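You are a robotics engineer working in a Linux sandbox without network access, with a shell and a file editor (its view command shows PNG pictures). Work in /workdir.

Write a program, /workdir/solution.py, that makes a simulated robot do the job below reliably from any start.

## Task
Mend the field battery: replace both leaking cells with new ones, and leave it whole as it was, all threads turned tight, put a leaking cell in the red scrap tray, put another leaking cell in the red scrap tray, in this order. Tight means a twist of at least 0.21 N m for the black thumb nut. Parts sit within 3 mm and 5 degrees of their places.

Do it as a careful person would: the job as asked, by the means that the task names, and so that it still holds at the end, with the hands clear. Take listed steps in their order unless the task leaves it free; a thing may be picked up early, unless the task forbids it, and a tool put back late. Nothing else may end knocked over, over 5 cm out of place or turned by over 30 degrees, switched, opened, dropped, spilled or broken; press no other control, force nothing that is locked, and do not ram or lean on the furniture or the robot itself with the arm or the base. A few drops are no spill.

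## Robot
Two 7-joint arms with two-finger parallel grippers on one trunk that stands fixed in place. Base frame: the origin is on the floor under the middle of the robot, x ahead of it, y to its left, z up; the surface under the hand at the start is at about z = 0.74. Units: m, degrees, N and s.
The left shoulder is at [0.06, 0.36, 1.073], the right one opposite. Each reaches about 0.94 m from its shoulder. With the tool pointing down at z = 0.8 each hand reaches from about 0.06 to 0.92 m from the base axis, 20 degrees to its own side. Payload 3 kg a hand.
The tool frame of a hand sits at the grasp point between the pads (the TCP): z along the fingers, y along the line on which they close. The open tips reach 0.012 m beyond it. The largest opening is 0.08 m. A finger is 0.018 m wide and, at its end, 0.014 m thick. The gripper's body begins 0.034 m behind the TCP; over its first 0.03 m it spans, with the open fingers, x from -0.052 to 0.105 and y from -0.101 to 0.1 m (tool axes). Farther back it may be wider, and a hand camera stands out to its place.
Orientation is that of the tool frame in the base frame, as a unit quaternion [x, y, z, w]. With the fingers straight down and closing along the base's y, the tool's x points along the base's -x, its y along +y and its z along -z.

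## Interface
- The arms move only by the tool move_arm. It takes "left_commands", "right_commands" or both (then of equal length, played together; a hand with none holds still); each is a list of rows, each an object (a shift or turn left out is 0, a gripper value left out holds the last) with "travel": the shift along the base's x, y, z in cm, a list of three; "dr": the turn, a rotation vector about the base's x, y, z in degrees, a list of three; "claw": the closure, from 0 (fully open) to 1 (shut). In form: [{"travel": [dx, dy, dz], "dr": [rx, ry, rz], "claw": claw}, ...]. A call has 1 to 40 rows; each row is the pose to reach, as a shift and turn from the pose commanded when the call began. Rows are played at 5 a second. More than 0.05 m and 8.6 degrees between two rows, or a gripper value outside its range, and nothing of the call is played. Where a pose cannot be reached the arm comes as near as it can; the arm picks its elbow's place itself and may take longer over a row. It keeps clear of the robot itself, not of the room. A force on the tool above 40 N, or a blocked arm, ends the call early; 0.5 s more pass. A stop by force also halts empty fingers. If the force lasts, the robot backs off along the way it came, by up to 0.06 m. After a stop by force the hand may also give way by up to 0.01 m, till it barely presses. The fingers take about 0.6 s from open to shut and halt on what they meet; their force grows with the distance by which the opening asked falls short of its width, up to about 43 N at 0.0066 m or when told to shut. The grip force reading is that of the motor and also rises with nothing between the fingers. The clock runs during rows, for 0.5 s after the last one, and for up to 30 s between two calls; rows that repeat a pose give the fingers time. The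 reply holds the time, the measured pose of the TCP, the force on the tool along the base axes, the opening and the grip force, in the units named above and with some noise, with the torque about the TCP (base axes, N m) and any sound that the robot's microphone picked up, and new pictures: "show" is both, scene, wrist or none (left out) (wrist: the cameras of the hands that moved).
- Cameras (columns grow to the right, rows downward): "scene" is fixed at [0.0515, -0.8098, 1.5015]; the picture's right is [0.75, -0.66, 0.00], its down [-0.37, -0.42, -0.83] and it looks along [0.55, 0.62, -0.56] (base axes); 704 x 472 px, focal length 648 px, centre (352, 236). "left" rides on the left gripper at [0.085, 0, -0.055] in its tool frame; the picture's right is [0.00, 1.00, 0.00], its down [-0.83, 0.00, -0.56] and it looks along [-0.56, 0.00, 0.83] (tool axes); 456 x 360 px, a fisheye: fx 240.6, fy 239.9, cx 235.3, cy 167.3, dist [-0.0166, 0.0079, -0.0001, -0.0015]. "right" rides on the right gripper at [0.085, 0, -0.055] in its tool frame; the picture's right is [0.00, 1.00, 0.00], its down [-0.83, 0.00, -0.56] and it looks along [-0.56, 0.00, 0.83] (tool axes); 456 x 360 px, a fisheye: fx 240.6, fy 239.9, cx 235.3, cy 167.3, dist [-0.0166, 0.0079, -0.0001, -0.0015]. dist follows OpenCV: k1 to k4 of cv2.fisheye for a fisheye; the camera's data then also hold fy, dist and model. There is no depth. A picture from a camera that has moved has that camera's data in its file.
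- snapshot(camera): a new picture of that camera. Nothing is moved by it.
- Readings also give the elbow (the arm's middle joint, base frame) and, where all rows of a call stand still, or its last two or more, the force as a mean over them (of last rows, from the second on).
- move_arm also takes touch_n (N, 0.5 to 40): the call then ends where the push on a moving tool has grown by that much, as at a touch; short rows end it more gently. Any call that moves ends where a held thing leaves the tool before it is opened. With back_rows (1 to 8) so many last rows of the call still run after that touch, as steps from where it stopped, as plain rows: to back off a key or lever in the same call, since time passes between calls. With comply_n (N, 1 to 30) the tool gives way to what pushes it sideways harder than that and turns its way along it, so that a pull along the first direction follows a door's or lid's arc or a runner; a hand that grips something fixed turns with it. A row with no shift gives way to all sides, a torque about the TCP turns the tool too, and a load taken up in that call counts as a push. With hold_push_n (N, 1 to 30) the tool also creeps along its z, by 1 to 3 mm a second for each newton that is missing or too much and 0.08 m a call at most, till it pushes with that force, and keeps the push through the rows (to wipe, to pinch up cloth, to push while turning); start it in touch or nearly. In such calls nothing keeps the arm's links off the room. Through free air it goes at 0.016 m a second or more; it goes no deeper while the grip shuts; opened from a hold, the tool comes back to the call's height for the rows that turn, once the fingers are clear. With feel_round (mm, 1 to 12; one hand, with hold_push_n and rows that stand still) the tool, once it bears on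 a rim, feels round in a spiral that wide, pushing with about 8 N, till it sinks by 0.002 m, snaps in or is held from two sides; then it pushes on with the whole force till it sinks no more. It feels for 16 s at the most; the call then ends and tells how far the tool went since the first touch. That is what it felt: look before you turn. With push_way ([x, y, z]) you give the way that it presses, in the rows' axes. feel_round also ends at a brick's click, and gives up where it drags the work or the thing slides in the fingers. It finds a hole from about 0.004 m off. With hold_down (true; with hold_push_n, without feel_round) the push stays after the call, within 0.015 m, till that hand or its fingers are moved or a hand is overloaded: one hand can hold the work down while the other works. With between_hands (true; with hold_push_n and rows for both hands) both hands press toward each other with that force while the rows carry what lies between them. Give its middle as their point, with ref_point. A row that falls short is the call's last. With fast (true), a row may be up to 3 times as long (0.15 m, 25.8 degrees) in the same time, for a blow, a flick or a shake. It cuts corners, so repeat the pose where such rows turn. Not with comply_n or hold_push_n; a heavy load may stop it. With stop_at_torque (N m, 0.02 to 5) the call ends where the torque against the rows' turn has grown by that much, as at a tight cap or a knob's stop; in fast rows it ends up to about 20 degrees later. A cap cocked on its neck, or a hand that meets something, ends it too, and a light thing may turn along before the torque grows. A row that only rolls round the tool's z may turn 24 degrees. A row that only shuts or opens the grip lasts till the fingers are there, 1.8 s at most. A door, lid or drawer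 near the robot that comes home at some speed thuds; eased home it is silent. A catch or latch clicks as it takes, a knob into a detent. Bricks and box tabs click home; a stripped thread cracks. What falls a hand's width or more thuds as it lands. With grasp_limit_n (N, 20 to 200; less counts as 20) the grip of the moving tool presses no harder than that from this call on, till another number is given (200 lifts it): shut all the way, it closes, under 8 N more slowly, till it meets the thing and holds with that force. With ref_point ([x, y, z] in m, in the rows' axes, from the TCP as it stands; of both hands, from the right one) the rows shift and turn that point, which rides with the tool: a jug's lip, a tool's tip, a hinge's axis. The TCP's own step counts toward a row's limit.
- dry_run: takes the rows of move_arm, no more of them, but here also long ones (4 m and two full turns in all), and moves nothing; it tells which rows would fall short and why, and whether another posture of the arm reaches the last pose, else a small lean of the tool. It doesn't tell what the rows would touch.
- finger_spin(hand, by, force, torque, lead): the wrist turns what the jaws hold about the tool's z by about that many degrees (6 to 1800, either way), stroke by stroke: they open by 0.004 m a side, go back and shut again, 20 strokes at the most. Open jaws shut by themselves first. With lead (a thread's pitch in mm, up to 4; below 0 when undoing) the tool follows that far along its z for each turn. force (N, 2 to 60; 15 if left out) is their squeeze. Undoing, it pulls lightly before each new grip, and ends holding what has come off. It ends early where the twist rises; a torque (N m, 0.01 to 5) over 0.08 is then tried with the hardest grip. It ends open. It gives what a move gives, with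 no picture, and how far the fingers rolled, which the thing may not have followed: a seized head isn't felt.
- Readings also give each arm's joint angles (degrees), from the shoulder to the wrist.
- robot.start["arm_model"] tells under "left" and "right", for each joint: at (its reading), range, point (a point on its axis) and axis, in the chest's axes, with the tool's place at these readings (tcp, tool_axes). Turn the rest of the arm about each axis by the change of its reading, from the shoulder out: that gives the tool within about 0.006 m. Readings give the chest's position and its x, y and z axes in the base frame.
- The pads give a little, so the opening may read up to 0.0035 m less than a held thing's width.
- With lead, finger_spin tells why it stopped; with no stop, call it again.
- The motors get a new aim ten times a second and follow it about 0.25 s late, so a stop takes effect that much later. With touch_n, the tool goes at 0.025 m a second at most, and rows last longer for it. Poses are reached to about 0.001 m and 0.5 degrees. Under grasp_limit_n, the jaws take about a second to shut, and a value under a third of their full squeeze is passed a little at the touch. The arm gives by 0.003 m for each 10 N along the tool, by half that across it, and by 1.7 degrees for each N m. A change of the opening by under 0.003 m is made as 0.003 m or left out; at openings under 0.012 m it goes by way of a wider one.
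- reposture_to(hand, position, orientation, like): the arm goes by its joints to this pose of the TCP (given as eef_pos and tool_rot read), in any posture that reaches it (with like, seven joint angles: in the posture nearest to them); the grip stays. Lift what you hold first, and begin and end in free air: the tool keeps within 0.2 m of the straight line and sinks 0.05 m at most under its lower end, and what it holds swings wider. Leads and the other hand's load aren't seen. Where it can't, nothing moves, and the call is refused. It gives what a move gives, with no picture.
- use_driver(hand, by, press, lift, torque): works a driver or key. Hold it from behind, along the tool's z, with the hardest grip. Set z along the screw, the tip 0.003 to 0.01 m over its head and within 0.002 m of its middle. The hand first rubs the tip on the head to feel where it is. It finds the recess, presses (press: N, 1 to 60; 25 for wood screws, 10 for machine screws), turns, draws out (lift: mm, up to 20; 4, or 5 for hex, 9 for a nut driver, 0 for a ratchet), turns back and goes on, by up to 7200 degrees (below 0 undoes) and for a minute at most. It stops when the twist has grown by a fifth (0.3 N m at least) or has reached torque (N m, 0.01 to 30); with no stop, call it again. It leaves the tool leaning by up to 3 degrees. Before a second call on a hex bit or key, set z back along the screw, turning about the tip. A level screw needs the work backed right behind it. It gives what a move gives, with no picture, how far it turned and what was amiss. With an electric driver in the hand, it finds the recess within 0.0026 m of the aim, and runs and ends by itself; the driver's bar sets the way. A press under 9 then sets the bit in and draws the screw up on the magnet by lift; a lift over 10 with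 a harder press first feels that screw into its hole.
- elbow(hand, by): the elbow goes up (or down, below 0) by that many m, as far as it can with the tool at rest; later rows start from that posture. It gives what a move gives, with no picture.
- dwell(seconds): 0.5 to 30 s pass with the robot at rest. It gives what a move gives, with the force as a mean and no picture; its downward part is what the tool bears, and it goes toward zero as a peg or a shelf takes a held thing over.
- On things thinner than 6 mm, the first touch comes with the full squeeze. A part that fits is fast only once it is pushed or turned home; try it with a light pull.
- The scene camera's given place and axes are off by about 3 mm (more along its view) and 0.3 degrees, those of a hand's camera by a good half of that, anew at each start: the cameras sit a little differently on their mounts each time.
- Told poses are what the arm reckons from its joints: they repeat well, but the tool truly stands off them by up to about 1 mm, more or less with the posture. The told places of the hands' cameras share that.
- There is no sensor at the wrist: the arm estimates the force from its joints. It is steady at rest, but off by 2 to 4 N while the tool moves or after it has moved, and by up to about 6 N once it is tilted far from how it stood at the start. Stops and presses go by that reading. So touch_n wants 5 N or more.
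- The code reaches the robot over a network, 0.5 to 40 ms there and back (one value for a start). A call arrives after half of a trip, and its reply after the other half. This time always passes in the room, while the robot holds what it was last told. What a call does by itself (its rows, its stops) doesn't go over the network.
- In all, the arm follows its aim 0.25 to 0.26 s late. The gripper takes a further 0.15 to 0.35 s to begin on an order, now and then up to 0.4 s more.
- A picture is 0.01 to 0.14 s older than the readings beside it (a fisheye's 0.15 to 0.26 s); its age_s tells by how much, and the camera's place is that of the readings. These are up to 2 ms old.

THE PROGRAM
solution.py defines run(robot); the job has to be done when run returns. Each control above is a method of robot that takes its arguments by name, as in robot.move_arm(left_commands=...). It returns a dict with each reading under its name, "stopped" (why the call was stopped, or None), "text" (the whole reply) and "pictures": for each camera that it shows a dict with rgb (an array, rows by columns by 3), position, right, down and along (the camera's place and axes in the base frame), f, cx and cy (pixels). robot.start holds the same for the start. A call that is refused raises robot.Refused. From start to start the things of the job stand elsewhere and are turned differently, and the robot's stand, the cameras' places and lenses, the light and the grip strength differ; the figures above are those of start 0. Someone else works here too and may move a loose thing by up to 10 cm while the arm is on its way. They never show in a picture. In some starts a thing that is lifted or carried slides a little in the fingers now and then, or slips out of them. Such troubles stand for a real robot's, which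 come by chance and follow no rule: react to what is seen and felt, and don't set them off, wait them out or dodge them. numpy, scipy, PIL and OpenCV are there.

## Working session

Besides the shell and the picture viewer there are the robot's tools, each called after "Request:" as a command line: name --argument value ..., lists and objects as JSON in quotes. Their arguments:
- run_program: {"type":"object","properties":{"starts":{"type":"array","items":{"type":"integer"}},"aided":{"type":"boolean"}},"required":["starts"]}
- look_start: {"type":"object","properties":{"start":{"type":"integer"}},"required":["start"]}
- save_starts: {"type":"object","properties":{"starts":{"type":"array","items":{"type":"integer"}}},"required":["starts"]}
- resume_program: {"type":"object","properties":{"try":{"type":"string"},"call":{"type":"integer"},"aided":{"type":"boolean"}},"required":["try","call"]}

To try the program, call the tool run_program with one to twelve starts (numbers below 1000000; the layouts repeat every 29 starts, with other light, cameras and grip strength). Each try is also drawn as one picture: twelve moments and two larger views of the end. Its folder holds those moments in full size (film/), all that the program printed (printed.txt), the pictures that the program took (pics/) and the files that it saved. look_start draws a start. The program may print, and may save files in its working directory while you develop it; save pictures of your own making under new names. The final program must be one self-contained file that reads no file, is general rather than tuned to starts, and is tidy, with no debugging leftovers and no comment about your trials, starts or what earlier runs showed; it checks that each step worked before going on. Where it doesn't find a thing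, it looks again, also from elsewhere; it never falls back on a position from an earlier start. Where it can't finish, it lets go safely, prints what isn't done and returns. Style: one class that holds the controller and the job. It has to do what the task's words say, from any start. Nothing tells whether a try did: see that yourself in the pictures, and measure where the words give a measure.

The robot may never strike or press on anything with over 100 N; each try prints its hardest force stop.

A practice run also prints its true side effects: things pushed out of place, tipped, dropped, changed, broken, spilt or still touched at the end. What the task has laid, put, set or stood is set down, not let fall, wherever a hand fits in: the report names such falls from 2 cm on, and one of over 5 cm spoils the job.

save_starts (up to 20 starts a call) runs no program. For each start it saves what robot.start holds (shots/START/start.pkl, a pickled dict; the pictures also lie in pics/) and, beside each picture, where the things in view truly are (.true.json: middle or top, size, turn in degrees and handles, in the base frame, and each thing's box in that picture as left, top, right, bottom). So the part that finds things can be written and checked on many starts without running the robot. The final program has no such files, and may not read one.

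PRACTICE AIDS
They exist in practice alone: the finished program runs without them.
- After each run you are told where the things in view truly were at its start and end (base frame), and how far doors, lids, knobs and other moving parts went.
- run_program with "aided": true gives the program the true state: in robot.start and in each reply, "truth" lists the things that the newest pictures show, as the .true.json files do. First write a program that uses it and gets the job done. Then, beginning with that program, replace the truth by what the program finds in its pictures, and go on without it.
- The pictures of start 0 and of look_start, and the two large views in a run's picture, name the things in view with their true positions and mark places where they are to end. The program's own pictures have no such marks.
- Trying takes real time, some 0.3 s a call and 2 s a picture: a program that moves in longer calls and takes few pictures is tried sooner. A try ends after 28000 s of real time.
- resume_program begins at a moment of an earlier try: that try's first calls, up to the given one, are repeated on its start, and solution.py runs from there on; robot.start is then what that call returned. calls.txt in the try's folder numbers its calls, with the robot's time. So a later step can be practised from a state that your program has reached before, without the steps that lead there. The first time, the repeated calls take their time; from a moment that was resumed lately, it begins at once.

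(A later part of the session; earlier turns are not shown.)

```bash
cd /workdir; cat src/b_vision.py
```

```text
class BatteryMender:
    """Controller and job. It keeps a model of the things on the bench and checks it against each picture."""

    def __init__(self, robot):
        self.robot, self.state = robot, robot.start
        self.mount = {hand: np.zeros(6) for hand in SIDES}    # error of each camera's told place
        self.bench_hue = {}
        self.bare = np.zeros(GRID.shape[:2], bool)
        self.things = []        # all that has been found
        self.battery = []       # the holder, then the parts now seated on it
        self.tray = None
        self.hand = None        # the hand at work; the other one waits at its side
        self.held = None
        self.grip = None        # how the held thing sits in the fingers
        self.failed_grasps = []     # the tool's angles in the tries since it last held something
        self.knocked_off = []   # links that have to be put back
        self.idling = {}        # per stud: the hand that ran its nut down, and the torque it read then
        self.shunned = []       # spots where setting a thing down went wrong

    # ------------------------------------------------------------------ geometry

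    @staticmethod
    def yawed(degrees):
        return Rotation.from_euler("z", degrees, degrees=True).as_matrix()

    @staticmethod
    def thing(kind, pos, rot=LEVEL, solids=None):
        """seat is a part's place along the battery, way_up the sign of its z there (0: either will do).
        A thing is astray from a fall till it is gripped, and perched if it has landed on or against something.
        """
        return SimpleNamespace(identity=object(), kind=kind, solids=solids or SOLIDS[kind],
                               pos=np.array(pos, float), rot=np.array(rot),
                               seat=None, way_up=int(kind in ("nut", "link")), astray=False, perched=False)

    @staticmethod
    def round_from_above(thing):
        return thing.solids[0][2] == thing.solids[0][4] and abs(thing.rot[2, 2]) > .98

    @staticmethod
    def outline(solid, step):
        """Points round a solid's cross-section, and their outward normals."""
        x, y, a, b, r = solid[:5]
        points, normals = [], []
        count = max(3, round(r * np.pi / 2 / step))
        for k, (sx, sy) in enumerate(((1, 1), (-1, 1), (-1, -1), (1, -1))):
            corner = np.array([x + sx * (a - r), y + sy * (b - r)])
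            angle = (k + (np.arange(count) + .5) / count) * np.pi / 2
            out = np.c_[np.cos(angle), np.sin(angle)]
            points += list(corner + r * out)
            normals += list(out)
            side = np.array([-np.sin(k * np.pi / 2), np.cos(k * np.pi / 2)])
            length = 2 * ((b if k % 2 else a) - r)
            for along in np.arange(step / 2, length, step):
                points.append(corner + r * side + along * np.array([-side[1], side[0]]))
                normals.append(side)
        return np.array(points), np.array(normals)

    def edges(self, thing, eye, step):
        """Points on the lines that a thing shows to an eye, and the lines' directions."""
        seen_from = (eye - thing.pos) @ thing.rot
        points, ways = [], []

        def ring(solid, z):
            xy, out = self.outline(solid, step)
            points.extend(np.c_[xy, np.full(len(xy), z)])
            ways.extend(np.c_[-out[:, 1], out[:, 0], np.zeros(len(xy))])

        for solid in thing.solids:
            ring(solid, solid[5])
            ring(solid, solid[6])
            xy, out = self.outline(solid, min(step, solid[4] / 8) if solid[2] == solid[4] else step)
            facing = ((seen_from[:2] - xy) * out).sum(1) > 0
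            for i in np.flatnonzero(facing != np.roll(facing, 1)):
                for z in np.arange(solid[5] + step / 2, solid[6], step):
                    points.append(np.r_[(xy[i] + xy[i - 1]) / 2, z])
                    ways.append(UP)
        for x, z, r, side in MARKS.get(thing.kind, ()):
            if (seen_from[2] - z) * side > 0:
                ring((x, 0, r, r, r), z)
        return np.array(points) @ thing.rot.T + thing.pos, np.array(ways) @ thing.rot.T

    def surface(self, thing, step):
        """Points all over a thing, their outward normals and the colour classes due there."""
        points, normals = [], []
        for solid in thing.solids:
            x, y, a, b, r, bottom, top = solid
            xy, out = self.outline(solid, step)
            levels = int(np.ceil((top - bottom) / step))
            for z in bottom + (np.arange(levels) + .5) / levels * (top - bottom):
                points.append(np.c_[xy, np.full(len(xy), z)])
                normals.append(np.c_[out, np.zeros(len(xy))])
            face = np.mgrid[-a + step / 4:a:step, -b + step / 4:b:step].reshape(2, -1).T
            face -= face.mean(0)
            face = face[np.linalg.norm(np.maximum(np.abs(face) - (a - r, b - r), 0), axis=1) <= r] + (x, y)
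            for z, side in ((bottom, -1), (top, 1)):
                points.append(np.c_[face, np.full(len(face), z)])
                normals.append(np.tile(side * UP, (len(face), 1)))
        points, normals = np.concatenate(points), np.concatenate(normals)
        paint = np.full(len(points), PAINT[thing.kind])
        if thing.kind == "new cell":
            paint[points[:, 2] > BAND] = WARM
            paint[normals[:, 2] != 0] = GREY | DARK | WARM
        elif thing.kind in ("leaking cell", "nut", "bar"):
            paint[normals[:, 2] != 0] |= GREY | DARK | WARM
        return points @ thing.rot.T + thing.pos, normals @ thing.rot.T, paint

    @staticmethod
    def hidden(points, eye, things, inset):
        """Which points have a solid of these things between them and the eye."""
        angle = np.arange(16) * np.pi / 8
        planes = np.r_[np.c_[np.cos(angle), np.sin(angle), np.zeros(16)], [UP, -UP]]
        covered, rays = np.zeros(len(points), bool), points - eye
        lengths = np.linalg.norm(rays, axis=1)
        for thing in things:
            size = max(np.linalg.norm([abs(x) + a, abs(y) + b, max(-bottom, top)])
                       for x, y, a, b, _, bottom, top in thing.solids) + 2 * abs(inset)
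            offset = thing.pos - eye
            nearest = np.clip(rays @ offset / lengths, 0, None)
            near = np.flatnonzero(offset @ offset - nearest ** 2 < size ** 2)
            start = (points[near] - thing.pos) @ thing.rot @ planes.T
            rate = -offset @ thing.rot @ planes.T - start
            rate[np.abs(rate) < 1e-9] = 1e-9
            for x, y, a, b, r, bottom, top in thing.solids:
                reach = planes[:16, :2] @ (x, y) + np.abs(planes[:16, :2]) @ (a - r, b - r) + r * .98
                crossing = (np.r_[reach, top, -bottom] - inset - start) / rate
                enters = np.where(rate < 0, crossing, 0).max(1)
                leaves = np.where(rate > 0, crossing, 1).min(1)
                covered[near] |= enters < leaves
        return covered

    def gripper(self, tcp, tool, opening):
        """The fingers and the body as its own camera sees them."""
        half = opening / 2
        solids = [(-.01, 0, .05, .11, 0, -.06, -.036)]
        for side in (-1, 1):
            solids += [(0, side * (half + .0085), .0105, .0095, 0, -.014, .013),
                       (0, side * (half + .018), .0115, .013, 0, -.022, -.002),
                       (0, side * (half + .028), .0125, .016, 0, -.04, -.014)]
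        return self.thing("gripper", tcp, tool, solids)

    # ------------------------------------------------------------------ pictures

    def make_view(self, picture, hand, tcp, tool, opening):
        light = np.log(cv2.GaussianBlur(picture["rgb"].astype(np.float32), (0, 0), .7) + 12)
        view = SimpleNamespace(hand=hand, told=picture, tool=tool, light=light,
                               gripper=self.gripper(tcp, tool, opening))
        self.aim(view)
        view.colours = self.classify(view)
        return view

    def classify(self, view):
        """Each pixel's colour classes, judged against the bench's colour in the same picture."""
        if view.hand in self.bench_hue:
            seen = view.light[:2 * len(view.light) // 3:5, ::5].reshape(-1, 3)
            hue = self.bench_hue[view.hand]
        else:
            spots = GRID[(np.abs(GRID[..., :2] - (.55, 0)) < (.2, .55)).all(-1)]
            seen = self.sample(view.light, self.project(view, spots[self.in_sight(view, spots, [])]))
            hue = np.median(seen[:, (0, 2)] - seen[:, 1:2], 0)
        hues = seen[:, (0, 2)] - seen[:, 1:2]
        for _ in range(3):
            apart = np.linalg.norm(hues - hue, axis=1)
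            alike = apart <= max(.07, np.percentile(apart, 2))
            hue = hues[alike].mean(0)
        self.bench_hue.setdefault(view.hand, hue)
        bench = np.median(seen[alike, 1]) + np.array([hue[0], 0, hue[1]])
        light = cv2.GaussianBlur(view.light, (0, 0), .8) - bench
        red, blue = light[..., 0] - light[..., 1], light[..., 2] - light[..., 1]
        bare = np.hypot(red, blue) < .085
        grey = ~bare & (np.hypot(red - .16, blue + .16) < .14)
        yellow = (red > .15) & (blue < -.5) & (-blue > 2.2 * red - .1)
        crimson = (red > .6) & (-blue < .45 * red + .05)
        warm = (red > .25) & (blue < -.2) & ~yellow & ~crimson
        dark = (light.mean(-1) < -.3) & grey | (light.mean(-1) < -.9) & (np.hypot(red, blue) < .3)
        return (BARE * bare + BLUE * ((blue > .11) & (red < .12)) + GREY * grey + DARK * dark
                + WARM * warm + YELLOW * yellow + RED * crimson).astype(np.uint8)

    def colours_at(self, view, points):
        rows, columns = view.colours.shape
        pixels = np.rint(self.project(view, points)).astype(int)
        return view.colours[pixels[..., 1].clip(0, rows - 1), pixels[..., 0].clip(0, columns - 1)]

    def aim(self, view):
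        """Sets a view's camera pose: the told one, corrected by the measured mount error."""
        shift, turn = self.mount[view.hand][:3], self.mount[view.hand][3:]
        axes = np.array([view.told[name] for name in ("right", "down", "along")])
        view.eye = view.told["position"] + view.tool @ shift
        view.axes = Rotation.from_rotvec(view.tool @ turn).apply(axes)

    @staticmethod
    def project(view, points):
        lens = view.told
        x, y, z = np.moveaxis((points - view.eye) @ view.axes.T, -1, 0)
        radius = np.hypot(x, y) + 1e-12
        angle = np.arctan2(radius, z)
        bent = np.polyval(np.r_[lens["dist"][::-1], 1], np.minimum(angle, 1.3) ** 2) * angle / radius
        return np.stack([lens["cx"] - .5 + lens["f"] * bent * x, lens["cy"] - .5 + lens["fy"] * bent * y], -1)

    def in_sight(self, view, points, things, inset=0.0004):
        pixels = self.project(view, points)
        rows, columns = view.light.shape[:2]
        inside = (pixels > 4).all(1) & (pixels < (columns - 5, rows - 5)).all(1)
        inside &= np.hypot(*(pixels - (view.told["cx"], view.told["cy"])).T) < 1.03 * view.told["f"]
        inside[inside] = ~self.hidden(points[inside], view.eye, [view.gripper] + things, inset)
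        return inside

    @staticmethod
    def sample(image, pixels):
        flat = pixels.reshape(-1, pixels.shape[-2], 2).astype(np.float32)
        values = cv2.remap(image, flat[..., 0], flat[..., 1], cv2.INTER_LINEAR,
                           borderMode=cv2.BORDER_REPLICATE)
        return values.reshape(pixels.shape[:-1] + image.shape[2:])

    # ------------------------------------------------------------------ fitting shapes to edges

    def traces(self, view, group, others):
        """The group's visible edge points in a view, with their pixels and normals in the picture."""
        step = max(.0015, np.linalg.norm(group[0].pos - view.eye) / 60)
        points, ways = map(np.concatenate, zip(*(self.edges(t, view.eye, step) for t in group)))
        keep = self.in_sight(view, points, group + others)
        points, ways = points[keep], ways[keep]
        pixels = self.project(view, points)
        way = self.project(view, points + 1e-4 * ways) - pixels
        normals = way[:, ::-1] * (1, -1) / (np.linalg.norm(way, axis=1, keepdims=True) + 1e-12)
        return points, pixels, normals

    def contrast(self, view, pixels, normals, offsets):
        """How sharply the colour changes across each edge point, at offsets along its normal."""
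        along = normals[:, ::-1] * (1, -1)
        spots = pixels[:, None] + offsets[None, :, None] * normals[:, None]
        change = sum(self.sample(view.light, spots + (k * along + normals * .8)[:, None])
                     - self.sample(view.light, spots + (k * along - normals * .8)[:, None])
                     for k in (-1.5, 0, 1.5)) / 3
        grey = change.mean(-1, keepdims=True)
        return np.sqrt(grey[..., 0] ** 2 + 2 * ((change - grey) ** 2).sum(-1))

    def nearest_edges(self, view, pixels, normals, reach):
        """For each edge point, the offset to the picture's edge that suits it best, and its weight."""
        offsets = np.arange(-reach - 1, reach + 1.01, .5)
        sharp = self.contrast(view, pixels, normals, offsets)
        peak = (sharp[:, 1:-1] >= sharp[:, :-2]) & (sharp[:, 1:-1] > sharp[:, 2:])
        merit = peak * np.sqrt(sharp[:, 1:-1]) * np.exp(-.5 * (offsets[1:-1] / (.7 * reach)) ** 2)
        best, index = merit.argmax(1) + 1, np.arange(len(pixels))
        before, at, after = (sharp[index, best + k] for k in (-1, 0, 1))
        offset = offsets[best] + .25 * np.clip((before - after) / (before - 2 * at + after - 1e-9), -1, 1)
        return offset, np.clip((at - .03) / .12, 0, 1) * (merit.max(1) > 0)

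    def refine(self, views, group, others, slack, axes=LEVEL, mount=False,
               reaches=(7, 5, 4, 3, 2.5, 2, 2)):
        """Moves a rigid group of things onto the edges in the views.

        slack is how far it may be off: along the given axes (m) and about them (degrees).
        With mount, the camera's own place on the hand is fitted too.
        Returns the share of its visible edges that the pictures bear out.
        """
        spread = np.r_[slack[:3], np.radians(slack[3:]),
                       np.array([.002, .002, .002, .004, .004, .004]) * mount]
        total = np.zeros(12)
        for reach in reaches:
            rows, gaps, weights = [], [], []
            for view in views:
                points, pixels, normals = self.traces(view, group, others)
                if len(points) < 8:
                    continue
                gap, weight = self.nearest_edges(view, pixels, normals, reach)
                slope = np.stack([((self.project(view, points + 1e-5 * e) - pixels) * normals).sum(1) / 1e-5
                                  for e in np.eye(3)], 1)
                rows.append(np.c_[slope @ axes, np.cross(points - group[0].pos, slope) @ axes,
                                  -slope @ view.tool, -np.cross(points - view.eye, slope) @ view.tool])
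                gaps.append(gap)
                weights.append(weight)
            if not rows:
                return 0.0
            rows, gaps, weights = np.concatenate(rows) * spread, np.concatenate(gaps), np.concatenate(weights)
            move = np.zeros(12)
            for scale in (reach, reach / 2, reach / 3):
                trust = weights / (1 + ((gaps - rows @ move) / scale) ** 2) ** 2 / 4
                move = np.linalg.solve(rows.T * trust @ rows + np.eye(12), rows.T * trust @ gaps - total)
            total += move
            move *= spread
            turn = Rotation.from_rotvec(axes @ move[3:6]).as_matrix()
            self.put(group, group[0].pos + axes @ move[:3], turn @ group[0].rot)
            if mount:
                self.mount[views[0].hand] += move[6:]
                for view in views:
                    self.aim(view)
        return float(np.mean((np.abs(gaps) < 1.3) * np.minimum(1, 2 * weights)))

    @staticmethod
    def put(group, pos, rot):
        """Gives the first thing of a group this pose; the others go along with it."""
        pivot, turn = group[0].pos, rot @ np.linalg.inv(group[0].rot)
        for thing in group:
            thing.pos, thing.rot = pos + turn @ (thing.pos - pivot), turn @ thing.rot

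    # ------------------------------------------------------------------ finding things by colour

    def likeness(self, views, group, others, shifts=np.zeros((1, 3))):
        """For each shift of a group, the share of its visible surface that has the right colour."""
        size = max(solid[2] for solid in group[0].solids)
        points, normals, paint = map(np.concatenate, zip(*(
            self.surface(thing, np.clip(size / 5, .005, .012)) for thing in group)))
        hits, total = np.zeros(len(shifts)), 0.0
        for view in views:
            rays = view.eye - points
            area = (rays * normals).sum(1) / np.linalg.norm(rays, axis=1)
            index = np.flatnonzero(area > .2)
            index = index[::1 + len(index) // 250]
            index = index[self.in_sight(view, points[index], group + others)]
            colours = self.colours_at(view, points[index] + shifts[:, None])
            hits += (colours & paint[index] > 0) @ area[index]
            total += area[index].sum()
        return hits / max(total, 8)

    def blobs(self, views, colour, height, others, within):
        """Middles of the patches of a colour at a height over the bench, the largest first."""
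        points = GRID[within] + height * UP
        painted, bare = np.zeros((2,) + within.shape, bool)
        for view in views:
            beyond = self.behind(view, points)
            colours = self.colours_at(view, points)
            painted[within] |= self.in_sight(view, beyond, others, inset=-.003) & (colours & colour > 0)
            bare[within] |= self.in_sight(view, points, []) & (colours & BARE > 0)
        patches = painted & ~bare
        labels, count = ndimage.label(ndimage.binary_dilation(patches, iterations=1 + 2 * (colour == YELLOW)))
        found = [GRID[(labels == k + 1) & patches] for k in range(count)]
        return [patch.mean(0) for patch in sorted(found, key=len, reverse=True) if len(patch) > 2]

    def resting_guesses(self, views, group, others, within):
        """Likely poses of a group that rests on the bench, the best first."""
        lead = group[0]
        colour, height = (YELLOW, .07) if lead.kind == "holder" else (PAINT[lead.kind], RESTS[lead.kind][0][1])
        span = .06 if lead.kind in ("holder", "bar") else .025
        shifts = np.mgrid[-6:7, -6:7, 0:1].reshape(3, -1).T * span / 6
        guesses = []
        for middle in self.blobs(views, colour, height, others, within)[:6]:
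            near = self.nearest_views(views, middle)
            for rest, rise, headings in RESTS[lead.kind]:
                tried = []
                for heading in headings:
                    self.put(group, middle + rise * UP, self.yawed(heading) @ rest)
                    shares = self.likeness(near, group, others, shifts)
                    best = shifts[shares > shares.max() - .02].mean(0)
                    tried.append((shares.max(), lead.pos + best, lead.rot))
                guesses.append(max(tried, key=lambda guess: guess[0]))
        return [guess[1:] for guess in sorted(guesses, key=lambda guess: -guess[0])[:7]]

    def evidence(self, view, points, others):
        """For points in space, what a view holds for and against each colour class being there.

        Gives whether it says anything, the classes it shows, and those of them that no other thing explains.
        """
        colours, told = self.colours_at(view, points), self.in_sight(view, points, [])
        new, index = colours.copy(), np.flatnonzero(told & (colours != BARE))
        beyond = self.behind(view, points[index])
        known = ndimage.binary_erosion(self.bare, iterations=2)[self.cell(beyond)]
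        for other in others:
            covers = self.hidden(beyond, view.eye, [other], -.001)
            new[index[covers]] &= ~np.uint8(PAINT[other.kind])
            told[index[covers]] &= ~self.hidden(points[index[covers]], view.eye, [other], .001)
            known |= covers
        told[index] &= known
        return told, colours, new

    def perched_guesses(self, views, thing, others, middle):
        """Likely poses of a thing that may lie anyhow near a place, found by a random search on its colours."""
        size, step = thing.solids[0][2], .005
        corner = np.array([*(middle[:2] - size - .1), BENCH])
        shape = (np.array([2 * size + .2, 2 * size + .2, .14]) // step).astype(int)
        voxels = corner + step * np.indices(shape).reshape(3, -1).T
        evidence = [self.evidence(view, voxels, others) for view in views]
        points, normals, paint = self.surface(self.thing(thing.kind, (0, 0, 0)), np.sqrt(size) / 20)

        def worth(index, due):
            return [told[index] * (1.6 * (colours[index] & due > 0) + .4 * (new[index] & due > 0) - 1)
                    for told, colours, new in evidence]

        def merits(pos, rot):
            cells = np.rint((pos[:, None] + points @ rot.transpose(0, 2, 1) - corner) / step).astype(int)
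            outside = ((cells < 0) | (cells >= shape)).any(-1)
            gain, total = 0, 0
            for view, values in zip(views, worth(np.ravel_multi_index(cells.T, shape, mode="clip").T, paint)):
                rays = (view.eye - pos) / np.linalg.norm(view.eye - pos, axis=1, keepdims=True)
                area = np.maximum(np.einsum("pi,pij->pj", rays, rot) @ normals.T, 0)
                gain, total = gain + (area * np.where(outside, -1, values)).sum(1), total + area.sum(1)
            return gain / total

        def jolts(count, spread):
            return chance.normal(size=(count, 3)) * spread * chance.random((count, 1))

        chance, leverage = np.random.default_rng(0), np.array([1, *[min(1, .03 / size)] * 2])
        votes = sum(sum(worth(slice(None), due)) for due in (PAINT[thing.kind], np.bitwise_or.reduce(paint)))
        odds = np.maximum(ndimage.gaussian_filter(votes.reshape(shape), 1.2), .01).ravel() ** 4
        pos = voxels[chance.choice(len(voxels), 5000, p=odds / odds.sum())]
        rot = thing.rot @ Rotation.from_rotvec(jolts(5000, 3 * leverage)).as_matrix()
        promise, climbers = merits(pos, rot), []
        for _ in range(16):
            start = promise.argmax()
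            best = merits(pos[[start]], rot[[start]])[0], pos[start], rot[start]
            promise[np.linalg.norm(pos - pos[start], axis=1) < .02] -= .04      # to spread the climbs out
            promise[start] = -np.inf
            for spread in np.geomspace(.8, .06, 12):
                at = best[1] + jolts(70, spread * np.array([size / 2 + .008, .015, .015])) @ best[2].T
                turned = best[2] @ Rotation.from_rotvec(jolts(70, spread * leverage)).as_matrix()
                best = max(best, *zip(merits(at, turned), at, turned), key=lambda guess: guess[0])
            climbers.append(best)
        return [guess[1:] for guess in sorted(climbers, key=lambda guess: -guess[0])[:10] if guess[0] > .1]

    @staticmethod
    def behind(view, points):
        """Where the lines of sight through these points meet the bench."""
        return view.eye + (points - view.eye) * (BENCH - view.eye[2]) / (points[:, 2:] - view.eye[2])

    @staticmethod
    def nearest_views(views, pos):
        return sorted(views, key=lambda view: np.linalg.norm(view.eye - pos))[:5]

    def search(self, views, group, within, to_beat=LEAST_PROOF, near=None):
        """Looks for a group on the bench and, if need be, perched near a place.

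        Moves it to where it is and tells whether it was found.
        """
        lead = group[0]
        others = [thing for thing in self.things if thing not in group]
        checked = [(to_beat, lead.pos, lead.rot, lead.perched)]

        def check(guesses, perched):
            lead.perched = perched
            for pos, rot in guesses:
                self.put(group, pos, rot)
                proof = self.proof(self.nearest_views(views, pos), group, self.slack(lead, .006, 8))
                sunk = self.surface(lead, .01)[0][:, 2].min() < BENCH - .003
                if not sunk if perched else within[self.cell(lead.pos)]:
                    checked.append((proof - PERCHED_DOUBT * perched, lead.pos, lead.rot, perched))
            return max(checked, key=lambda guess: guess[0])

        best = check(self.resting_guesses(views, group, others, within), False)
        if near is not None and best[0] < GOOD_PROOF:
            best = check(self.perched_guesses(self.nearest_views(views, near), lead, others, near), True)
        proof, pos, rot, lead.perched = best
        self.put(group, pos, rot)
        return proof > to_beat

    @staticmethod
    def cell(points):
        """The index of points in the bench's map."""
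        return tuple(np.rint((points[..., :2] - GRID[0, 0, :2]) / GRID_STEP).astype(int)
                     .clip(0, np.array(GRID.shape[:2]) - 1).T)

    def proof(self, views, group, slack, axes=LEVEL):
        """Fits a group to the views and tells how well both its edges and its colours agree."""
        others = [thing for thing in self.things if thing not in group]
        lead = group[0]
        if self.may_be_socketed(lead):
            socket = [(0, 0, .03, .03, .03, 0, .031)]
            others.append(self.thing("socket", (*lead.pos[:2], BENCH), solids=socket))
        return self.refine(views, group, others, slack, axes) * self.likeness(views, group, others)[0]

    def may_be_socketed(self, thing):
        """A standing spare may be in the wooden block, which raises it and hides its foot."""
        return (thing.kind == "new cell" and abs(thing.rot[2, 2]) > .9 and not thing.perched
                and thing is not self.held and thing not in self.battery)

    def slack(self, thing, shift, turn):
        """How far a thing that rests on something may be off."""
        if thing.perched:
            return np.repeat([shift, turn], 3)
        return np.array([shift, shift, .004 * self.may_be_socketed(thing), 0, 0,
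                         turn * (not self.round_from_above(thing))])

    def map_bench(self, views):
        """Marks where the views show bare bench."""
        points = GRID.reshape(-1, 3)
        for view in views:
            bare = self.in_sight(view, points, []) & (self.colours_at(view, points) & BARE > 0)
            self.bare |= ndimage.binary_opening(bare.reshape(self.bare.shape), iterations=2)
```

```bash
cd /workdir; cat src/c_motion.py
```

```text
    # ------------------------------------------------------------------ moving the hand at work

    def pose(self):
        return (np.array(self.state[self.hand + "_eef_pos"]),
                Rotation.from_quat(self.state[self.hand + "_tool_rot"]).as_matrix())

    def angles(self):
        """The tool's yaw, pitch and roll from straight down; the wrist joint tells the yaw's full turns."""
        angles = Rotation.from_matrix(self.pose()[1] @ TOOL_DOWN).as_euler("ZYX", degrees=True)
        wrist = SIDES[self.hand] * (self.state[self.hand + "_joint angles"][6] - 20)
        angles[0] += 360 * round((wrist - angles[0]) / 360)
        return angles

    @staticmethod
    def tool(angles):
        return Rotation.from_euler("ZYX", angles, degrees=True).as_matrix() @ TOOL_DOWN

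    def width(self):
        return self.state[self.hand + "_grip_width"]

    def torque(self):
        return self.state[self.hand + "_ft_torque"][2]

    def ask(self, control, **arguments):
        try:
            return getattr(self.robot, control)(**arguments)
        except self.robot.Refused as refusal:
            raise RuntimeError(f"{control} was refused: {refusal}") from None

    def receive(self, reply):
        """Takes in a reply, and notices if the held thing has gone."""
        self.state = reply
        if self.held:
            thing, (tcp, tool) = self.held, self.pose()
            thing.pos, thing.rot = tcp + tool @ self.grip.pos, tool @ self.grip.rot
            if self.width() < self.grip.width - .008 or "held thing" in (reply["stopped"] or ""):
                self.held, thing.astray = None, True
                raise RuntimeError(f"the {thing.kind} slipped out of the fingers")

    def play(self, rows, **options):
        self.receive(self.ask("move_arm", **{self.hand + "_commands": rows}, **options))
        return self.state["stopped"]

    def rows(self, shift, swing, count):
        """Even steps that shift the tool and change its angles, also by more than half a turn."""
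        start, tool = self.angles(), self.pose()[1]
        rows, turn = [], np.zeros(3)
        for share in np.arange(1, count + 1) / count:
            short = Rotation.from_matrix(self.tool(start + swing * share) @ tool.T).as_rotvec(degrees=True)
            long = short * (1 - 360 / max(np.linalg.norm(short), 1))
            turn = min(short, long, key=lambda way: np.linalg.norm(way - turn))
            rows.append({"travel": (100 * shift * share).tolist(), "dr": turn.tolist()})
        return rows

    def go(self, pos, angles=None, touch=None, pace=.005):
        """Moves the tool to a pose. With touch (N) it goes by pace a row, and tells whether it met something."""
        shift, swing = pos - self.pose()[0], np.zeros(3) if angles is None else angles - self.angles()
        count = int(max(np.linalg.norm(shift) / (pace if touch else .04), np.linalg.norm(swing) / 8)) + 1
        if count >= MOST_ROWS:
            return self.go(pos - shift / 2, self.angles() + swing / 2, touch, pace) or self.go(pos, angles, touch, pace)
        rows = self.rows(shift, swing, count)
        if touch:
            return bool(self.play(rows, touch_n=touch))
        if self.play(rows + rows[-1:]):
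            raise RuntimeError(f"the {self.hand} arm was stopped: {self.state['stopped']}")
        return False

    def lift(self, height, **options):
        return self.go(self.pose()[0] + height * UP, **options)

    def twist(self, degrees, rise=0.0):
        """Rolls the downward tool about its own axis, anticlockwise seen from above."""
        count = int(abs(degrees) / 22) + 1
        rows = [{"travel": [0, 0, 100 * rise * k / count], "dr": [0, 0, degrees * k / count]}
                for k in range(1, count + 1)]
        if self.play(rows):
            raise RuntimeError(f"the {self.hand} wrist was stopped: {self.state['stopped']}")

    def open_to(self, opening):
        self.held = None
        self.play([{"claw": float(np.clip(1 - opening / OPEN, 0, 1))}])

    def shut(self, force=FULL_GRIP):
        self.play([{"claw": 1.0}], grasp_limit_n=force)

    def passing_height(self, pitch=0):
        """The TCP's height at which the hand and what it holds pass over everything on the way to a pitch."""
        points = GRIPPER_CORNERS
        if self.held:
            points = np.r_[points, self.grip.points]
        return SAFE_HEIGHT + self.depth(points, np.linspace(self.angles()[1], pitch, 9)).max()

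    def rise(self, pitch=0):
        lack = self.passing_height(pitch) - self.pose()[0][2]
        if lack > .002:
            self.lift(lack)

    def travel(self, pos, angles):
        """Goes over everything to above a place, no lower than it is."""
        self.rise(angles[1])
        self.go(np.array([pos[0], pos[1], max(pos[2], self.passing_height(angles[1]))]), np.array(angles, float))

    def can_reach(self, pos, angles):
        """Whether the arm can travel to above a pose and go down to it."""
        tcp = self.pose()[0]
        above = np.array([pos[0], pos[1], self.passing_height(angles[1])])
        rows = self.rows(above - tcp, angles - self.angles(), 12)
        rows.append({**rows[-1], "travel": (100 * (pos - tcp)).tolist()})
        return "fall short" not in self.ask("dry_run", **{self.hand + "_commands": rows})["text"]

    def retire(self):
        self.travel((.38, SIDES[self.hand] * .48, 1.02), (0, 0, 0))

    def use(self, hand):
        if self.hand not in (None, hand):
            self.retire()
        self.hand = hand

    def look(self):
        picture = self.ask("snapshot", camera=self.hand)["pictures"][self.hand]
        return self.make_view(picture, self.hand, *self.pose(), self.width())

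    # ------------------------------------------------------------------ choosing hands, grasps and places

    @staticmethod
    def stretch(hand, pos):
        return np.linalg.norm(pos[..., :2] - SHOULDER * (1, SIDES[hand]), axis=-1)

    def nearest_hand(self, *places):
        return min(SIDES, key=lambda hand: max(self.stretch(hand, place) for place in places))

    @staticmethod
    def heading(direction):
        return np.degrees(np.arctan2(direction[1], direction[0]))

    def yaws(self, heading=0.0, period=15, span=STROKE):
        """The yaws within a span of the wrist that lie a whole number of periods from a heading."""
        yaws = heading % period + np.arange(-360, 360, period)
        return yaws[np.abs(yaws - WRIST_MIDDLE[self.hand]) <= span / 2]

    def across_battery(self):
        """The yaw at which the fingers close across the battery, the camera on the hand's own side."""
        return self.yaws(self.heading(self.battery[0].rot[:, 0]), 180, 180)[0]

    def bench_top(self, gaps=14):
        """The bench as mapped, with the gaps filled that things standing on it leave."""
        return ndimage.binary_closing(np.pad(self.bare, 20), iterations=gaps)[20:-20, 20:-20]

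    def inland(self):
        """How far each point of the map is from where the bench ends or is hidden."""
        return ndimage.distance_transform_edt(self.bench_top()) * GRID_STEP

    def obstacles(self, but):
        """Points on the known things, and on a slope over what else keeps the bench from being seen."""
        depth = ndimage.distance_transform_edt(~self.bare) * GRID_STEP
        enclosed, behind = self.bench_top(), GRID[..., 0] > self.battery[0].pos[0] + .1
        height = np.minimum(1.4 * depth, np.where(enclosed, .033, .3))
        unknown = (GRID + height[..., None] * UP)[(depth > .015) & (depth < .2) & (enclosed | behind)]
        return np.concatenate([unknown] + [self.surface(thing, .006)[0] for thing in self.things if thing is not but])

    def clearance(self, obstacles, tcp, angles, opening):
        """The least gap between the obstacles and the hand at a pose."""
        obstacles = obstacles[np.linalg.norm(obstacles[:, :2] - tcp[:2], axis=1) < .3]
        x, y, z = ((obstacles - tcp) @ self.tool(angles)).T
        points, half = np.c_[x, np.abs(y), z], opening / 2
        boxes = np.array(GRIPPER_BODY + [[(-.013, half + .004, -1), (.013, half + .042, -.008)],
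                                         [(-.01, half, -1), (.01, half + .016, .012)]])
        gaps = np.maximum(boxes[:, None, 0] - points, points - boxes[:, None, 1]).max(-1)
        to_wrist = np.maximum(np.hypot(x, y) - WRIST[0], z - WRIST[1])[obstacles[:, 2] < SAFE_HEIGHT]
        return min(gaps.min(initial=1.0), to_wrist.min(initial=1.0))

    @staticmethod
    def depth(points, pitches):
        """How far points of the tool frame reach below the TCP at each pitch."""
        angle = np.radians(pitches)
        return (np.outer(points[:, 2], np.cos(angle)) - np.outer(points[:, 0], np.sin(angle))).max(0)

    def grip_on(self, thing, points, tcp, tool, width):
        """How a thing with these surface points sits in a hand, and how that hand best sets it down.

        pitch brings it as nearly the right way up as the hand's bulk allows, or else lays it on its side;
        tilt is what is left.
        """
        grip = SimpleNamespace(pos=(thing.pos - tcp) @ tool, rot=tool.T @ thing.rot, width=width,
                               points=(points - tcp) @ tool)
        pitches = np.arange(-55, 55, .25)
        upright = -self.depth(grip.rot[None, :, 2], pitches)
        tilts = np.degrees(np.arccos(np.clip(upright * thing.way_up if thing.way_up else abs(upright), -1, 1)))
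        blocked = self.depth(GRIPPER_CORNERS[:-2], pitches) > self.depth(grip.points, pitches)
        stands = tilts < PARTS[thing.kind].rights
        best = np.argmin(np.where(stands, tilts, 90 + abs(tilts - 90)) + .02 * abs(pitches) + 360 * blocked)
        grip.pitch, grip.tilt, grip.stands = pitches[best], tilts[best], stands[best]
        grip.ready = abs(grip.pitch) < 10 and grip.tilt < 6 and width == PARTS[thing.kind].width
        return grip

    def pinches(self, thing):
        """The ways to pinch a thing as it lies: (point, yaws, width)."""
        part, axis = PARTS[thing.kind], thing.rot[:, 2]
        top = thing.pos + part.grasp * axis * np.sign(axis[2])
        if thing in self.battery and thing.kind != "nut":
            return [(top, [self.across_battery()], part.width)]
        if thing.kind in ("link", "bar") and abs(thing.rot[2, 1]) < .7:
            yaws = self.yaws(self.heading(thing.rot[:, 0]), 180, 350)
            if thing.kind == "link" and axis[2] < 0:    # held near one end, it can be tipped over the other
                return [(thing.pos + along * thing.rot[:, 0] + .004 * UP, yaws, part.width) for along in (-.03, .03)]
            by_peg = [(thing.pos + .022 * axis, self.yaws(), PEG)] if thing.kind == "link" else []
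            return [(top, yaws, part.width)] + by_peg
        if thing.kind == "link" and axis[2] < -.25:     # the fingers stand it on its side
            yaws = self.yaws(self.heading(thing.rot[:, 0]), 180, 350)
            return [(thing.pos + along * thing.rot[:, 0] + .012 * UP, yaws, PLATE) for along in (-.024, .024)]
        if abs(axis[2]) > .8:
            return [(top, self.yaws(), part.width)]
        return [(thing.pos + along * axis + .002 * UP, self.yaws(self.heading(axis) + turn, 180, 350), width)
                for along, turn, width in part.lying]

    def choose_grasp(self, thing):
        """The best grasp within reach: one with room for the hand that lets the thing be carried upright."""
        obstacles, points, now = self.obstacles(thing), self.surface(thing, .006)[0], self.angles()[0]
        obstacles = obstacles[np.linalg.norm(obstacles - thing.pos, axis=1) < .3]
        choices = []
        for pitch in sorted(range(-40, 50, 5), key=abs):
            for point, yaws, width in self.pinches(thing):
                for yaw, (higher, spare) in product(yaws, ((0, .024), (0, .012), (.004, .024))):
                    tcp, angles, opening = point + higher * UP, np.array([yaw, pitch, 0]), min(width + spare, OPEN)
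                    if tcp[2] - self.depth(GRIPPER_CORNERS, pitch)[0] < BENCH:
                        continue
                    gap = self.clearance(obstacles, tcp, angles, opening)
                    grip = self.grip_on(thing, points, tcp, self.tool(angles), width)
                    failures = sum(np.abs(angles - failed).max() < 12 for failed in self.failed_grasps)
                    merit = (min(gap, .025) + 20 * min(gap, .002) + .02 * (grip.ready - failures)
                             - 1e-3 * max(grip.tilt, 4)
                             - 3e-5 * abs(yaw - now) - 4e-5 * abs(yaw - WRIST_MIDDLE[self.hand])
                             - 1e-4 * (abs(pitch) + abs(grip.pitch)) - .004 * (spare < .02) - 2 * higher)
                    choices.append(SimpleNamespace(merit=merit, tcp=tcp, angles=angles, opening=opening,
                                                   width=width, gap=gap,
                                                   easy=grip.ready and gap > .004 and not failures))
            if thing in self.battery or any(choice.easy for choice in choices):
                break
        tried = set()
        for choice in sorted(choices, key=lambda choice: -choice.merit):
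            way = choice.angles[0], choice.angles[1] // 20
            if way not in tried and len(tried) < 16 and self.can_reach(choice.tcp, choice.angles):
                return choice
            tried.add(way)
        raise RuntimeError(f"the {thing.kind} is out of reach")

    def choose_shove(self, thing):
        """The best stroke of the shut fingers, if any, that gets a thing into the open: (start, way, angles)."""
        obstacles, points = self.obstacles(thing), self.surface(thing, .008)[0]
        obstacles = obstacles[np.linalg.norm(obstacles - thing.pos, axis=1) < .35]
        nearby, inland, choices = cKDTree(obstacles[:, :2]), self.inland(), []
        for way in (self.yawed(heading)[:, 0] for heading in range(0, 360, 10)):
            rooms = [nearby.query((points + far * way)[:, :2])[0].min() for far in (0, .02, .05, .08)]
            if min(rooms[1:]) < min(rooms[0], .008) or inland[self.cell(thing.pos + .08 * way)] < .12:
                continue
            rear = np.array([*thing.pos[:2], BENCH + .02]) + ((points - thing.pos) @ way).min() * way
            for back, *angles in product((.014, .035), self.yaws(self.heading(way), 45), (0, -25, 25), [0]):
                start = rear - back * way
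                gap = min(self.clearance(obstacles, start + far * way, angles, 0) for far in (0, .09))
                if gap > -.003 and self.clearance(points, start, angles, 0) > 0:
                    choices.append((rooms[-1] + 5 * min(gap, .004), start, way, np.array(angles)))
        choices.sort(key=lambda choice: -choice[0])
        return next((choice[1:] for choice in choices[:20] if self.can_reach(choice[1], choice[3])), None)

    def carrying_pose(self, pos, yaw):
        """The tool's place and angles that hold the held thing at a place, as upright as can be."""
        angles = np.array([yaw, self.grip.pitch, 0])
        return pos - self.tool(angles) @ self.grip.pos, angles

    def landing_pose(self, spot, yaw):
        """The same for the held thing just touching a level surface at a spot."""
        tcp, angles = self.carrying_pose(spot, yaw)
        tcp[2] = spot[2] + self.depth(self.grip.points, angles[1])[0]
        return tcp, angles

    def poses_at(self, spot, yaw):
        """The pose that sets the held thing down and, if it will lie, the slanted one to stand it up from."""
        tcp, angles = self.landing_pose(spot, yaw)
        if self.grip.stands:
            return [(tcp, angles)]
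        foot = -self.tool(angles) @ self.grip.rot[:, 2] * (self.held.way_up or 1)
        return [(tcp, angles), (spot + .02 * UP, np.array([self.yaws(self.heading(foot), 360, 360)[0], -30, 0]))]

    def landing_yaw(self, spot, yaws, obstacles, room):
        """Of these yaws, the handiest at which the hand has room to set its load down at a spot, if any."""
        now, choices = self.angles()[0], []
        for yaw in yaws:
            gap = min(self.clearance(obstacles, *pose, self.grip.width + .024) for pose in self.poses_at(spot, yaw))
            if gap > room:
                choices.append((3e-5 * abs(yaw - now) + 4e-5 * abs(yaw - WRIST_MIDDLE[self.hand]) - min(gap, .025), yaw))
        for _, yaw in sorted(choices):
            if all(self.can_reach(*pose) for pose in self.poses_at(spot, yaw)):
                return yaw
        return None

    def parking_spot(self, goal):
        """The nearest bare place for the held thing that leaves room to take every loose thing again."""
        thing = self.held
        room, inland = ndimage.distance_transform_edt(self.bare) * GRID_STEP, self.inland()
        obstacles, holder = self.obstacles(thing), self.battery[0]
        others = cKDTree(np.concatenate([self.surface(t, .01)[0] for t in self.things if t is not thing]
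                                        + self.shunned)[:, :2])
        footprint = (self.surface(thing, .02)[0] - thing.pos)[:, :2]
        low = [t for t in self.things if t.kind in ("nut", "link", "bar") and t not in self.battery + [thing]]
        spots = GRID[::2, ::2][self.bare[::2, ::2]]
        spots = spots[np.maximum(self.stretch(self.hand, spots), self.stretch(self.nearest_hand(goal), spots)) < .72]
        way = np.linalg.norm((spots - thing.pos)[:, :2], axis=1) + np.linalg.norm((spots - goal)[:, :2], axis=1)
        spots = spots[np.argsort(way + .3 * (spots[:, 0] > holder.pos[0] - .08))]
        tall = "cell" in thing.kind
        margin = .07 if tall else .045 if self.grip.ready else .09
        free = .03 if tall or self.grip.ready else .07
        yaws = [self.angles()[0]] if thing.kind in ("link", "bar") and self.grip.ready else self.yaws(period=45)
        for ease in (1, .75, .5):
            for spot in spots:
                rim = spot[:2] + footprint
                cells = self.cell(rim)
                if (room[cells].min() < free * ease or inland[cells].min() < .09 * ease
                        or others.query(rim)[0].min() < margin * ease
                        or tall and any(np.linalg.norm((t.pos - spot)[:2]) < .12 + .03 * ease for t in low)):
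                    continue
                yaw = self.landing_yaw(spot, yaws, obstacles, .02 * ease)
                if yaw is not None:
                    return spot, yaw
        raise RuntimeError(f"there is no room to put the {thing.kind} down")
```

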